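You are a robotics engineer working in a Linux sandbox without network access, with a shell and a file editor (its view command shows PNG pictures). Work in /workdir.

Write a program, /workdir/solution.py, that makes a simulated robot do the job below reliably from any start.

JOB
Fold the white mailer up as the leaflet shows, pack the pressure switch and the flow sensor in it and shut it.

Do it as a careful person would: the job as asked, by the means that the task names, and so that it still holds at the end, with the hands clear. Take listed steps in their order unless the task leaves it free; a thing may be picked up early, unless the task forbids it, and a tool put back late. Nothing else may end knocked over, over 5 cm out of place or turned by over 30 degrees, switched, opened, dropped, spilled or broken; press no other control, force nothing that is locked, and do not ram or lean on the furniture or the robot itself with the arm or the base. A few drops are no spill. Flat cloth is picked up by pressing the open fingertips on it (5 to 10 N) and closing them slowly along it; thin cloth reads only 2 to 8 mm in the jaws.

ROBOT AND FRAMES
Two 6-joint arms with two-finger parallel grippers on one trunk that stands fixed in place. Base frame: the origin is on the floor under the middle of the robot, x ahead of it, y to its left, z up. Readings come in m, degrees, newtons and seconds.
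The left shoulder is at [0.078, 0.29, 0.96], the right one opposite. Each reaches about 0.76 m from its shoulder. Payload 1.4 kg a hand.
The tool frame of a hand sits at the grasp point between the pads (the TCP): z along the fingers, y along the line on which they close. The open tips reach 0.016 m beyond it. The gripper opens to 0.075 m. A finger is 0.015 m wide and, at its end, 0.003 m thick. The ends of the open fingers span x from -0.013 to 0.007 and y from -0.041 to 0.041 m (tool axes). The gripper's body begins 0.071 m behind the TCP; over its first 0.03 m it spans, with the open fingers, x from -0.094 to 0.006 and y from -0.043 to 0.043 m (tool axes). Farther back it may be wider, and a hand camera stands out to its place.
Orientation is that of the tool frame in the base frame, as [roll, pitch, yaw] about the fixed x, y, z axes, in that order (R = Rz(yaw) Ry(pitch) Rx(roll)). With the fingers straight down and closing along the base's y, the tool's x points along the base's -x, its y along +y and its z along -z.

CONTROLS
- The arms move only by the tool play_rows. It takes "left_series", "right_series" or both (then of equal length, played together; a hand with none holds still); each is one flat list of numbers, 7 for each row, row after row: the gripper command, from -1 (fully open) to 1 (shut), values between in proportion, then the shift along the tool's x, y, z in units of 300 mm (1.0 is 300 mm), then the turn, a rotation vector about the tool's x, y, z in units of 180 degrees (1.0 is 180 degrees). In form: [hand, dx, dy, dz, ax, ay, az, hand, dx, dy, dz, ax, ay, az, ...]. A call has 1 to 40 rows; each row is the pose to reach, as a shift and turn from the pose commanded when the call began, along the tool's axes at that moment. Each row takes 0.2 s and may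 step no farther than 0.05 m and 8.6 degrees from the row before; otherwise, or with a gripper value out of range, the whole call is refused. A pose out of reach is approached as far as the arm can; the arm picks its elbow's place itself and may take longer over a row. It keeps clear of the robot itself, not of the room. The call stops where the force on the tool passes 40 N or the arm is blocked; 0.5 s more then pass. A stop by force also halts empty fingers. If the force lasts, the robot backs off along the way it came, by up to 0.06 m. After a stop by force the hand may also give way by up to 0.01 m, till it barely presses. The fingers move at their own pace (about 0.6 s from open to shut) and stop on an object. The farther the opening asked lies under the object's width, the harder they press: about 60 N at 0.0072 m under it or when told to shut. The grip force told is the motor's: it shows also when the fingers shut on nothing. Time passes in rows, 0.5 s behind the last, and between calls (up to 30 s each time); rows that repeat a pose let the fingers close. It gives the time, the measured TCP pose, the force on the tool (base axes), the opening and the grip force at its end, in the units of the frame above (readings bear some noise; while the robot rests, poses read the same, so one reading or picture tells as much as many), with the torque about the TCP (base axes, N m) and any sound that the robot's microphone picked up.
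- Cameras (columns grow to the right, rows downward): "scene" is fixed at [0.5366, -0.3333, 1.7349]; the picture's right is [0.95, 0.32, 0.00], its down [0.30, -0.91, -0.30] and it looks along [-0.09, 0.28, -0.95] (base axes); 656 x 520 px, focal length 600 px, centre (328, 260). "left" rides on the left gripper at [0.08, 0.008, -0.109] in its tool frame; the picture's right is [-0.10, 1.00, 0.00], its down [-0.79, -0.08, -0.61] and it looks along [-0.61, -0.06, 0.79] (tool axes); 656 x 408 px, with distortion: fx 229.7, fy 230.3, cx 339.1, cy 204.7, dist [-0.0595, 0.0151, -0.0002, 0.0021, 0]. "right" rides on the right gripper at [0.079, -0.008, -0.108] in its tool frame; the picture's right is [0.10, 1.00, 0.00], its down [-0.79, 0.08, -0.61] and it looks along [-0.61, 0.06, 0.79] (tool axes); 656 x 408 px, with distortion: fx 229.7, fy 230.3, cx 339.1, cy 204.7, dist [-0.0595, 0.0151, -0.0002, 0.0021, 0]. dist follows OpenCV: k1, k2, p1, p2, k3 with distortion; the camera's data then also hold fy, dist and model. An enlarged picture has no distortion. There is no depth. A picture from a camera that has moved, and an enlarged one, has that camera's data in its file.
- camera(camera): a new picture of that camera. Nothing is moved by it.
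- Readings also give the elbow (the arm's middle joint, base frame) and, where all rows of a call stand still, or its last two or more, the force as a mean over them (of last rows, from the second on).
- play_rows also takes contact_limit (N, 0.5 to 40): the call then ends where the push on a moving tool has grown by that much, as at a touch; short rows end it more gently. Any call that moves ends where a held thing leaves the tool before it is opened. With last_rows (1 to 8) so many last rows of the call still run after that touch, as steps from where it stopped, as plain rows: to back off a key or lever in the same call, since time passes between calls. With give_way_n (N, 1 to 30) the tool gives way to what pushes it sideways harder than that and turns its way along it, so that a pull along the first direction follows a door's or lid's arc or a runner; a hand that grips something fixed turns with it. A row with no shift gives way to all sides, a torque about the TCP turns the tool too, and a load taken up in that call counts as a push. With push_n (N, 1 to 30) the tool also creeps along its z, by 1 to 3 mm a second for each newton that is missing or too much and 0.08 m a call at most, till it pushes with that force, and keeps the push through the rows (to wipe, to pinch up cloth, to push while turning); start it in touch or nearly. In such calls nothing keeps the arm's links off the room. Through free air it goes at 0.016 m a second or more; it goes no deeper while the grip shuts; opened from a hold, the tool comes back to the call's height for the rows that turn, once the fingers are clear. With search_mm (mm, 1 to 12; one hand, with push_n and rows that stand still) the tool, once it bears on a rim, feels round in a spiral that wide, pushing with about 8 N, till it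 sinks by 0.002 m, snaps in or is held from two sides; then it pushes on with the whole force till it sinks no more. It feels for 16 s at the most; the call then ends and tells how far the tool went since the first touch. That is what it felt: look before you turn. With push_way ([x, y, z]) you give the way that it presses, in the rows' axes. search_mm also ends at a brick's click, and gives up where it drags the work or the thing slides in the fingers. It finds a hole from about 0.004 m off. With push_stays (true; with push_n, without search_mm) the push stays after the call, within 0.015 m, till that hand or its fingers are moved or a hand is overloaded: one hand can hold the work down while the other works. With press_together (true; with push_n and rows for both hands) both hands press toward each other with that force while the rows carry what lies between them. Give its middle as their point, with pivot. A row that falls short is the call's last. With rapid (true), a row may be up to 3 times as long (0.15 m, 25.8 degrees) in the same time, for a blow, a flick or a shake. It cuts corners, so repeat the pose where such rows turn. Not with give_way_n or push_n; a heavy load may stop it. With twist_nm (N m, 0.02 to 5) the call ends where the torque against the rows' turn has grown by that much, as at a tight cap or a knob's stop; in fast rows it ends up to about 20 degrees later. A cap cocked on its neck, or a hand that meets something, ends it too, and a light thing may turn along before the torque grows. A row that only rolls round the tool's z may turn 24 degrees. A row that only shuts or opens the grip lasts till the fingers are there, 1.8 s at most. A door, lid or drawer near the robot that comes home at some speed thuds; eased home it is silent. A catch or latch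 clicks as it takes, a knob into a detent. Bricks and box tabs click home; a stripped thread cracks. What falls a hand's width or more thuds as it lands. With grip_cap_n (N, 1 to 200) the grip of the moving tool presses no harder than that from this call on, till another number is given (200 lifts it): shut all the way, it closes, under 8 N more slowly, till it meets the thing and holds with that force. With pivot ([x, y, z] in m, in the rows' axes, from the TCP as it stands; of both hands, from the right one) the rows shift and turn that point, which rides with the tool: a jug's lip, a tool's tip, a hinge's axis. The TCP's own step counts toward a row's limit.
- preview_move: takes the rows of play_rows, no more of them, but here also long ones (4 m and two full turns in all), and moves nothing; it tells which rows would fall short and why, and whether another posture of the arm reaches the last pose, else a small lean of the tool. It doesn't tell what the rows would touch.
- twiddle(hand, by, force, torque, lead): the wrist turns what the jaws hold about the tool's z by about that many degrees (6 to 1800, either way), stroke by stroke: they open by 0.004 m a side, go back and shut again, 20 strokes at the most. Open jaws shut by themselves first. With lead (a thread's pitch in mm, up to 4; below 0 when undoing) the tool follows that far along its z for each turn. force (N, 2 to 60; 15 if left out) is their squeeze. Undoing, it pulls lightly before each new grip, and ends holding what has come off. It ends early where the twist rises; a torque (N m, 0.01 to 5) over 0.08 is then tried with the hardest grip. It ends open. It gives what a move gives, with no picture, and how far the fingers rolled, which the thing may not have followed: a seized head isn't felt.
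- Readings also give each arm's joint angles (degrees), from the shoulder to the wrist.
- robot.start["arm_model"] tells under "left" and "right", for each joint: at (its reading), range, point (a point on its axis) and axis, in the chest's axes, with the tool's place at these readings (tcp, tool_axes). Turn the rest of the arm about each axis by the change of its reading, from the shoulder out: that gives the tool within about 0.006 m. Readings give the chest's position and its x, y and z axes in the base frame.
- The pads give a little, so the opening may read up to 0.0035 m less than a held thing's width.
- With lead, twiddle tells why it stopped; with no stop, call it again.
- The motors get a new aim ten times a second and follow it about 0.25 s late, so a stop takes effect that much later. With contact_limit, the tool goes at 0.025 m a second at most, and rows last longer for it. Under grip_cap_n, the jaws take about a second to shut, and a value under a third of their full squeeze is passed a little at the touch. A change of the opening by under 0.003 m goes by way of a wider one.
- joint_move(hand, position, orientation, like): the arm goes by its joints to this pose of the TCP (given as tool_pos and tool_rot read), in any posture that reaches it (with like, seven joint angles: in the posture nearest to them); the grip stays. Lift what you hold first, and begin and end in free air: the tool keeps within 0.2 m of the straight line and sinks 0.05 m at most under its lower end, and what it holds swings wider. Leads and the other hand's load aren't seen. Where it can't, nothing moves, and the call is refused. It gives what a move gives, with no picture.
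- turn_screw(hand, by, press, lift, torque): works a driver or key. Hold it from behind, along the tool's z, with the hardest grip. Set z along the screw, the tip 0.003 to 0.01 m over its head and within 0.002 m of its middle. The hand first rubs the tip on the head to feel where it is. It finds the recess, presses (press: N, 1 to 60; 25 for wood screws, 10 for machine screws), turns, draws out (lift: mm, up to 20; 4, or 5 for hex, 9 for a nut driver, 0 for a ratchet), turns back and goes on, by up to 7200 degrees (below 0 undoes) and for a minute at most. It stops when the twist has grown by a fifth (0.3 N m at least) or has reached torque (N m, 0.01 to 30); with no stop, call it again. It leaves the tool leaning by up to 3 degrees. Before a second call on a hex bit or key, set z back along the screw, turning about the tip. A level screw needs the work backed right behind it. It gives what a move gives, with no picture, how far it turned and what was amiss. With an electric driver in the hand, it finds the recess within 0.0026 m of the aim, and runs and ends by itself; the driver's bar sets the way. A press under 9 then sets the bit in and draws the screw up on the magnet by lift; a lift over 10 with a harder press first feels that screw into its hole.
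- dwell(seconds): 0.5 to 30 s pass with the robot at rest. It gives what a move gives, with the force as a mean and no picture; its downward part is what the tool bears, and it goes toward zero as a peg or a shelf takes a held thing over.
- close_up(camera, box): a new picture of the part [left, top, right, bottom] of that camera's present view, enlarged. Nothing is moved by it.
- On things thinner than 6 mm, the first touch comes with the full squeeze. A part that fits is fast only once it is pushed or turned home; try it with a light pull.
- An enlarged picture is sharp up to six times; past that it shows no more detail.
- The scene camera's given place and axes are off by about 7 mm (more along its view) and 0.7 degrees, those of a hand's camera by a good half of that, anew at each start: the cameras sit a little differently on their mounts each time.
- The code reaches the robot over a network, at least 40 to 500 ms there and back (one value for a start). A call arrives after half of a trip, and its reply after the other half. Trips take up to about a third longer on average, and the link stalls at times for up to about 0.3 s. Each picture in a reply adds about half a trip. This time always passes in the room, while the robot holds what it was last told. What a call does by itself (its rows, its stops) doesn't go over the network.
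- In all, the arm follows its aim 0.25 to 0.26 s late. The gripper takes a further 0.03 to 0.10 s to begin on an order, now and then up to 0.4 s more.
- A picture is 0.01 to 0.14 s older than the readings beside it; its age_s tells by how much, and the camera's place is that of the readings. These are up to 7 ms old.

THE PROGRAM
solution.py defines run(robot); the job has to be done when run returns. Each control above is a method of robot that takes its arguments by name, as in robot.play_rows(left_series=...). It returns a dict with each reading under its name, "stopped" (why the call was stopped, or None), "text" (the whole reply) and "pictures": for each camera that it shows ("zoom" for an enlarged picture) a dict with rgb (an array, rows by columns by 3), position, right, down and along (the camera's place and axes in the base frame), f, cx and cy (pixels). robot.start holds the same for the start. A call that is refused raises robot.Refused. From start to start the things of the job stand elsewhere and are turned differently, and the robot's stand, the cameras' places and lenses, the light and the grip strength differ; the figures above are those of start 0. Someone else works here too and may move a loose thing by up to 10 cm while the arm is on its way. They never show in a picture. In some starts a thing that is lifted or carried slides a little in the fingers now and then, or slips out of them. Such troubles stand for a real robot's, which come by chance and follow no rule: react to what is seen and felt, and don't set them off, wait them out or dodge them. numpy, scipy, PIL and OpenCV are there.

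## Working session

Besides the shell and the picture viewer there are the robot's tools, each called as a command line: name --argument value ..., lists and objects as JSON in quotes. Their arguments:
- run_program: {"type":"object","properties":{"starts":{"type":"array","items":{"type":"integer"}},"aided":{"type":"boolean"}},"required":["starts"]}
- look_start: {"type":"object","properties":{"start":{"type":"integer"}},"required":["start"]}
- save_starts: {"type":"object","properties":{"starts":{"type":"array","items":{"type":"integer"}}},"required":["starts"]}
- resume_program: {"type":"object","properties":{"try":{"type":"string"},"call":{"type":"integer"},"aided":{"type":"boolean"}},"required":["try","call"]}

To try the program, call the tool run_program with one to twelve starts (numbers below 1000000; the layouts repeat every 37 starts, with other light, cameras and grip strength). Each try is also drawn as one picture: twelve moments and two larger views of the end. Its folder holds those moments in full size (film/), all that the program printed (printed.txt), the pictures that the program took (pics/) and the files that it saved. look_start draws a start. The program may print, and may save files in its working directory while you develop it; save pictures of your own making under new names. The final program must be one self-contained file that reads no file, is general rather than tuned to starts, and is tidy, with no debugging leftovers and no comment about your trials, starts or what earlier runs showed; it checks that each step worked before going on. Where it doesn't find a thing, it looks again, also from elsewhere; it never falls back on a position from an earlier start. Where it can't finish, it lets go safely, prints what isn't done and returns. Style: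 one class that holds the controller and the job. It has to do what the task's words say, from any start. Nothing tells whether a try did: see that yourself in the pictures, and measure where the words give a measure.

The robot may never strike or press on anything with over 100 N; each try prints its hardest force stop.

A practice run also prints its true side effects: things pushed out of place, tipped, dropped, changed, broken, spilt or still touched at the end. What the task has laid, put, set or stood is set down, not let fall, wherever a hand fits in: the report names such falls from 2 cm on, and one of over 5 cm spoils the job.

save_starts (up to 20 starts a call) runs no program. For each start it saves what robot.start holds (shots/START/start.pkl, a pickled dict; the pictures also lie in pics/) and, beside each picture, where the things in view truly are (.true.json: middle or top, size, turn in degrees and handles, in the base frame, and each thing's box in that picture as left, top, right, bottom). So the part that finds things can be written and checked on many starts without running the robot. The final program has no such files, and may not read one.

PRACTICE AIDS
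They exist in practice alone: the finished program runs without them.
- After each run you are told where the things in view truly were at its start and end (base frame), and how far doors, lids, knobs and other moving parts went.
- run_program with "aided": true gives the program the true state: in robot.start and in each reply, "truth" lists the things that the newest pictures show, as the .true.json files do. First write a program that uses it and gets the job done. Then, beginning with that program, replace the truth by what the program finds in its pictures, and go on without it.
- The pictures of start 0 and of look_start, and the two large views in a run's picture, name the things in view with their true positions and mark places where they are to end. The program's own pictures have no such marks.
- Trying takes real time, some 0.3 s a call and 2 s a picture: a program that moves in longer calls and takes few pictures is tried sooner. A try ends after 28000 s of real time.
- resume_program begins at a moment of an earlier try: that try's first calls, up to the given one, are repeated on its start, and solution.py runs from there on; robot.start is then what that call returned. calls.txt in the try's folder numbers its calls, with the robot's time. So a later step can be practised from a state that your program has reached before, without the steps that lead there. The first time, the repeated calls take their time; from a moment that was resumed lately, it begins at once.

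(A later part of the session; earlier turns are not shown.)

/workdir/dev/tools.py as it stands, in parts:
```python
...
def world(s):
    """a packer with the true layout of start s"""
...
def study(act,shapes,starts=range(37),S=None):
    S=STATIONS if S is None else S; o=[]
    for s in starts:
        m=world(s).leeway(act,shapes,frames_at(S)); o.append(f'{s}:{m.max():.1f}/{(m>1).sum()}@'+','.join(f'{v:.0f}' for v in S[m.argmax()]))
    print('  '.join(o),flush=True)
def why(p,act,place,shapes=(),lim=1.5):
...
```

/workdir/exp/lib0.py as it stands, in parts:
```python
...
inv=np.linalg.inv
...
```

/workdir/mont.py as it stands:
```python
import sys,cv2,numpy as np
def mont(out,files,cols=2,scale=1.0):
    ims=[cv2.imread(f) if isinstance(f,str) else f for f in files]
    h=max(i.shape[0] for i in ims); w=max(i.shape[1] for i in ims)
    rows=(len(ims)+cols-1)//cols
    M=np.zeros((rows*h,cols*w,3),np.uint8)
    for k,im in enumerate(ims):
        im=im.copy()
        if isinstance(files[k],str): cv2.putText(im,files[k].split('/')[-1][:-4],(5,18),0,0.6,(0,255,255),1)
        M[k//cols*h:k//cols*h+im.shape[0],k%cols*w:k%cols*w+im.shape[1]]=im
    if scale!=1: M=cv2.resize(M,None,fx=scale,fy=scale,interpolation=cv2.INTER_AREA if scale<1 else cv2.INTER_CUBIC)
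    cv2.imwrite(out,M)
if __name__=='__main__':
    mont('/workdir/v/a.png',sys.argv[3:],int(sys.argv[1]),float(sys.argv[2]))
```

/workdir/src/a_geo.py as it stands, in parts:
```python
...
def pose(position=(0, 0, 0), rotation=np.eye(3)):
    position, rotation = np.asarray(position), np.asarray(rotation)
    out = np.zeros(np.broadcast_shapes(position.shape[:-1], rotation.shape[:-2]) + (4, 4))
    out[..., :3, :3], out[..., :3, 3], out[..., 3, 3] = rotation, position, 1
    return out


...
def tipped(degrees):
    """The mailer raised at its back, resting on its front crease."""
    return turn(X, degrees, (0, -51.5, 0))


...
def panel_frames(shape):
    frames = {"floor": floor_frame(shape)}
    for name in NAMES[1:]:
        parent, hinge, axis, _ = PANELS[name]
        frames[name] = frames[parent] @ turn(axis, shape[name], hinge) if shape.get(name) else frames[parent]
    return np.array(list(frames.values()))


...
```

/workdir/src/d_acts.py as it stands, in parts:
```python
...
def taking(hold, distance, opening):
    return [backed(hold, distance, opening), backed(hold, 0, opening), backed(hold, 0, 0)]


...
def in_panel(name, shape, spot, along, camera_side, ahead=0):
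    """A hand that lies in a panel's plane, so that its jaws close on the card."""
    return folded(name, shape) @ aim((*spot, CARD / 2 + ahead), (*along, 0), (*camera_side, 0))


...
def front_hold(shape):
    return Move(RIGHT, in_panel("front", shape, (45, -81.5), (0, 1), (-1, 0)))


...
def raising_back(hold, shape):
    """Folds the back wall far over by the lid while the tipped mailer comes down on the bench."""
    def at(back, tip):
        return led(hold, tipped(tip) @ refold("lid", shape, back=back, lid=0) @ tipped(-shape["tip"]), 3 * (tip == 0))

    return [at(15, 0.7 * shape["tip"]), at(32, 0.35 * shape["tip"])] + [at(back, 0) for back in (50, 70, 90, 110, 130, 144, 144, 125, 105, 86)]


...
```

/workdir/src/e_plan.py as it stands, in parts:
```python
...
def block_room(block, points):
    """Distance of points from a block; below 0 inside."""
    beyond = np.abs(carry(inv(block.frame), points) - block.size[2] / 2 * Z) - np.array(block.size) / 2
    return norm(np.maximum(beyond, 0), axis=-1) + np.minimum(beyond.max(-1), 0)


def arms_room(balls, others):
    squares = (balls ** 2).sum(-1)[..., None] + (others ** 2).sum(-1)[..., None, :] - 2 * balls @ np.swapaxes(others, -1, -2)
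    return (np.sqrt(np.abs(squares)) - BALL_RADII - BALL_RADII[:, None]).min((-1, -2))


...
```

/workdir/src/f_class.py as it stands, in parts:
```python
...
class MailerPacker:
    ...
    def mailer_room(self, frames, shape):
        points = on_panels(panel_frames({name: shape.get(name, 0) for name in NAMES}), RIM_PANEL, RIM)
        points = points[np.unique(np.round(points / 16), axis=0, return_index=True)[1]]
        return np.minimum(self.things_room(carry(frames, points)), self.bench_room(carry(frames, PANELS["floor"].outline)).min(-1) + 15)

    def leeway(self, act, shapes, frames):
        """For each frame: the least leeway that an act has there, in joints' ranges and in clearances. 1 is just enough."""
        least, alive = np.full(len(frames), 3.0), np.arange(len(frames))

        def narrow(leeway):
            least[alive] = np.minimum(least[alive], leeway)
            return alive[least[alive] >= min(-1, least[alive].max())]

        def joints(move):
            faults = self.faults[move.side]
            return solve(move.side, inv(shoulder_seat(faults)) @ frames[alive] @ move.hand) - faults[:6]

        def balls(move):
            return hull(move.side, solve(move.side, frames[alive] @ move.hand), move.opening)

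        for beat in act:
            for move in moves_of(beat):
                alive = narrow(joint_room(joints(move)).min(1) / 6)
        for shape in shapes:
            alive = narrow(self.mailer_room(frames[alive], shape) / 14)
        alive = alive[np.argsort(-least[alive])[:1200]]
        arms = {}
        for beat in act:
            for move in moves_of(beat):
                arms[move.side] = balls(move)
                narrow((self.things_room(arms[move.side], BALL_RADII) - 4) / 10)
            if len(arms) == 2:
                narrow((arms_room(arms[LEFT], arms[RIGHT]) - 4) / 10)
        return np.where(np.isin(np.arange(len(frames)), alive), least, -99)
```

```bash
cd /workdir; python3 - <<'E'
s=open('/workdir/src/f_class.py').read()
s=s.replace("panel_frames({name: shape.get(name, 0) for name in NAMES})",'panel_frames({**shape, "x": 0, "y": 0, "yaw": 0})').replace("[:1200]","[:600]")
s=s.replace("np.full(len(frames), 3.0)","np.full(len(frames), 9.0)").replace("/ 16), axis","/ 24), axis")
open('/workdir/src/f_class.py','w').write(s)
s=open('/workdir/src/e_plan.py').read()
a=s.index("    beyond = np.abs(carry"); b=s.index("def arms_room")
s=s[:a]+'''    into = inv(block.frame @ pose(block.size[2] / 2 * Z))
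    beyond = np.abs(into[:3, :3] @ points.reshape(-1, 3).T + into[:3, 3:]) - np.array(block.size)[:, None] / 2
    return (norm(np.maximum(beyond, 0), axis=0) + np.minimum(beyond.max(0), 0)).reshape(points.shape[:-1])


'''+s[b:]
open('/workdir/src/e_plan.py','w').write(s)
E
cat > t5.py <<'E'
exec(open('/workdir/dev/tools.py').read())
T=(14,3,4,9,17,25,30,33); t=time.time()
sh={'front':84,'tip':18}; fh=front_hold(sh); tf_=led(fh,tipped(50))
for spot,sl in (((-97,84),42),((-97,84),25),((-56,150),20),((-56,150),5),((-56,150),-15))[int(sys.argv[1])::2]:
    lh=led(Move(LEFT,in_panel('lid',sh,spot,(cos(sl),-sin(sl)),(0,-1))),tipped(18)); print(spot,sl)
    B=[tf_]+taking(lh,60,70); study(B,[sh],T); why(world(14),B,(400,40,-35),[sh])
    R=raising_back(lh,sh)[:8]; study(R[4:],[{'back':90}],T); why(world(14),R,(420,20,-45))
print(time.time()-t)
E
export OMP_NUM_THREADS=1; python3 t5.py 0 > /tmp/a0 & python3 t5.py 1 >/tmp/a1; wait; cat /tmp/a0 /tmp/a1
```

```text
(-97, 84) 42
14:2.3/187@440,-104,-34  3:1.4/20@470,16,-22  4:1.1/2@380,196,-26  9:1.2/11@370,172,-30  17:0.9/0@320,208,-26  25:0.9/0@320,208,-26  30:1.2/13@370,172,-30  33:0.9/0@310,220,-22
(400, 40, -35) {'Lj5-': (0.1, 1), 'Lleaflet': (-2.4, 1)}
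14:5.1/467@470,-56,-98  3:4.9/516@430,-32,-106  4:2.0/93@380,100,-98  9:2.8/511@500,232,-66  17:2.6/147@320,16,-114  25:3.1/448@360,16,-110  30:3.8/563@550,196,-10  33:3.5/347@370,4,-110
(420, 20, -45) {'Lj5-': (1.0, 0), 'Ltrunk': (-0.5, 7)}
(-56, 150) 20
14:2.4/294@450,-80,-46  3:0.8/0@380,-20,-46  4:0.3/0@300,232,-22  9:0.6/0@460,112,-26  17:0.3/0@300,232,-22  25:0.5/0@370,-20,-46  30:1.0/0@490,136,-22  33:0.4/0@420,52,-34
(400, 40, -35) {'Lj4-': (-0.4, 3), 'Lj5-': (0.6, 1)}
14:2.6/440@510,-104,-90  3:4.1/568@550,64,-14  4:0.8/0@380,76,-94  9:2.1/130@530,148,-6  17:1.2/5@330,4,-106  25:2.0/73@520,136,-6  30:3.4/453@570,172,2  33:2.2/228@490,64,-10
(420, 20, -45) {'Lj3+': (1.0, 5), 'Lj4-': (-2.4, 7), 'Ltrunk': (-1.8, 7)}
(-56, 150) -15
14:2.0/63@520,-104,-74  3:0.9/0@470,-80,-86  4:-0.2/0@450,-8,-82  9:0.0/0@470,-20,-86  17:0.1/0@440,-68,-86  25:0.1/0@460,-44,-82  30:0.5/0@520,28,-82  33:0.1/0@480,-176,-70
(400, 40, -35) {'Lj4-': (-12.0, 1), 'Ltrunk': (-4.5, 1), 'Ltable': (0.4, 1)}
14:-0.3/0@570,-188,-6  3:-0.1/0@550,-248,-22  4:-6.5/0@540,-176,-86  9:-3.6/0@570,-176,-26  17:-6.0/0@570,-140,-70  25:-3.9/0@570,-176,-14  30:-5.7/0@570,-164,-42  33:-0.6/0@570,-152,-78
(420, 20, -45) {'Lj4-': (-10.3, 6), 'Ltable': (-7.8, 4), 'Ltrunk': (-3.6, 7)}
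14.361823320388794
(-97, 84) 25
14:2.0/180@480,-104,-46  3:1.1/1@500,40,-34  4:0.6/0@360,232,-30  9:0.6/0@360,232,-30  17:0.6/0@330,232,-30  25:0.1/0@330,220,-34  30:0.6/0@360,232,-30  33:0.1/0@480,-176,-66
(400, 40, -35) {'Lj5-': (-0.0, 1), 'Ltrunk': (0.7, 1), 'Lj4-': (-2.3, 3)}
14:3.2/383@510,-80,-86  3:3.7/433@560,52,-10  4:1.1/7@370,148,-78  9:2.3/148@520,220,-62  17:1.9/57@320,4,-102  25:2.1/133@350,16,-98  30:2.7/372@570,172,6  33:2.1/170@360,4,-98
(420, 20, -45) {'Ltable': (-2.2, 7), 'Lj3+': (0.4, 5), 'Lj4-': (-4.8, 7), 'Ltrunk': (-4.6, 7)}
(-56, 150) 5
14:2.4/138@480,-92,-62  3:0.7/0@410,-8,-62  4:0.1/0@410,4,-62  9:0.3/0@410,4,-62  17:0.3/0@440,-68,-62  25:0.3/0@400,4,-62  30:0.4/0@550,124,-34  33:0.1/0@480,-176,-66
(400, 40, -35) {'Lj4-': (-6.6, 1), 'Ltrunk': (0.1, 1)}
14:1.6/42@530,-116,-86  3:2.0/82@570,40,10  4:-0.1/0@460,28,10  9:0.4/0@550,148,18  17:-0.3/0@430,-68,-98  25:-0.0/0@550,136,14  30:1.2/3@570,136,18  33:1.3/6@520,52,10
(420, 20, -45) {'Lj4-': (-6.9, 7), 'Ltable': (-0.8, 7), 'Lj3+': (0.7, 5), 'Ltrunk': (-5.7, 7)}
9.61620020866394
```

```bash
cd /workdir; cat > t5.py <<'E'
exec(open('/workdir/dev/tools.py').read())
T=(14,3,4,9,17,25,30,33); t=time.time()
for spot,sl in (((-97,84),42),((-56,160),35),((-97,84),60),((-56,175),50))[int(sys.argv[1])::2]:
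  for a in (18,35,50):
    sh={'front':84,'back':a}
    lh=Move(LEFT,in_panel('lid',sh,spot,(cos(sl),-sin(sl)),(0,-1))); print(spot,sl,a,end=' ')
    B=taking(lh,50,60); study(B,[sh],T); why(world(9),B,(380,140,-30),[sh])
E
export OMP_NUM_THREADS=1; python3 t5.py 0 > /tmp/a0 & python3 t5.py 1 >/tmp/a1; wait; cat /tmp/a0 /tmp/a1
```

```text
(-97, 84) 42 18 14:1.9/59@410,-104,-38  3:1.5/13@480,16,-22  4:1.8/64@320,232,-18  9:1.9/91@340,232,-18  17:1.3/22@320,196,-30  25:0.5/0@310,196,-26  30:1.9/84@350,232,-18  33:0.8/0@310,172,-34
(380, 140, -30) {'Ltable': (-4.5, 0), 'Lj5-': (0.5, 2), 'card': (-0.1, 0)}
(-97, 84) 42 35 14:2.9/331@400,-80,-42  3:3.5/345@540,4,-14  4:3.1/168@340,220,-30  9:3.0/334@350,208,-34  17:2.8/149@340,220,-30  25:2.1/72@460,100,-18  30:3.7/411@570,124,-6  33:2.1/63@420,64,-26
(380, 140, -30) {'Ltrunk': (1.1, 0), 'card': (-0.1, 0)}
(-97, 84) 42 50 14:4.0/360@420,-68,-50  3:4.6/347@510,64,-26  4:3.4/350@380,232,-30  9:3.8/507@370,232,-38  17:3.5/358@370,232,-34  25:3.4/204@450,136,-22  30:4.6/542@540,160,-14  33:3.5/253@430,100,-30
(380, 140, -30) {'Ltrunk': (-0.2, 0), 'card': (-0.1, 0)}
(-97, 84) 60 18 14:1.8/107@410,-116,-26  3:2.5/209@510,-8,-6  4:2.0/55@330,232,-10  9:2.0/207@330,232,-10  17:1.9/35@320,232,-10  25:1.2/1@460,76,-2  30:2.5/255@560,100,6  33:1.4/11@450,16,-10
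(380, 140, -30) {'Lj4+': (0.3, 0), 'Ltable': (-4.6, 1), 'card': (-0.1, 0)}
(-97, 84) 60 35 14:3.5/249@450,64,-10  3:4.3/365@500,16,-10  4:3.1/176@340,220,-22  9:3.8/357@390,208,-22  17:3.0/178@340,208,-26  25:2.8/77@430,112,-14  30:4.1/424@540,124,2  33:3.1/162@340,64,-34
(380, 140, -30) {'card': (-0.1, 0)}
(-97, 84) 60 50 14:5.1/424@430,88,-22  3:5.6/452@480,64,-18  4:3.9/343@390,232,-22  9:5.2/495@410,208,-30  17:3.3/303@370,208,-26  25:4.0/236@430,136,-18  30:5.5/567@510,160,-6  33:4.7/368@400,100,-30
(380, 140, -30) {'card': (-0.1, 0)}
(-56, 160) 35 18 14:2.2/114@410,-92,-34  3:1.3/16@480,4,-18  4:1.4/19@310,232,-6  9:1.2/13@320,232,-10  17:1.4/18@310,232,-6  25:0.7/0@300,220,-10  30:2.0/80@540,112,-6  33:1.0/1@310,172,-26
(380, 140, -30) {'Lj5-': (-0.2, 1), 'Ltable': (0.3, 0), 'card': (-0.1, 0)}
(-56, 160) 35 35 14:3.0/563@390,-20,-30  3:3.8/528@500,28,-18  4:2.1/277@450,148,-6  9:2.7/454@470,112,-10  17:2.0/239@330,232,-26  25:2.5/163@450,100,-14  30:3.8/562@560,124,-2  33:2.4/254@430,64,-18
(380, 140, -30) {'Lj5-': (1.2, 1), 'card': (-0.1, 0)}
(-56, 160) 35 50 14:4.0/583@460,100,-22  3:4.9/561@510,52,-22  4:2.9/433@430,184,-14  9:3.8/559@470,136,-18  17:2.8/393@340,232,-38  25:3.5/322@460,124,-18  30:4.9/596@540,160,-10  33:3.6/417@430,88,-26
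(380, 140, -30) {'card': (-0.1, 0)}
(-56, 175) 50 18 14:1.8/116@470,28,-2  3:2.4/184@530,-20,-2  4:2.2/133@330,232,6  9:2.1/165@330,220,2  17:1.9/88@320,220,2  25:1.8/29@320,184,-6  30:2.5/243@570,112,10  33:1.8/62@320,172,-10
(380, 140, -30) {'Lj4+': (-2.3, 0), 'Lleaflet': (-1.5, 0), 'Ltable': (0.9, 2), 'card': (-0.1, 0)}
(-56, 175) 50 35 14:3.3/352@460,64,-6  3:4.3/466@500,16,-6  4:3.1/280@350,232,-10  9:3.2/429@480,112,2  17:3.1/254@340,208,-14  25:2.7/130@330,208,-10  30:4.2/488@540,124,6  33:3.2/249@430,40,-10
(380, 140, -30) {'card': (-0.1, 0)}
(-56, 175) 50 50 14:4.9/448@440,88,-14  3:5.6/478@480,52,-14  4:4.0/432@400,208,-18  9:4.5/563@440,148,-10  17:3.3/371@370,208,-26  25:4.3/384@420,136,-14  30:5.5/595@530,148,-2  33:4.5/508@410,88,-18
(380, 140, -30) {'card': (-0.1, 0)}
```

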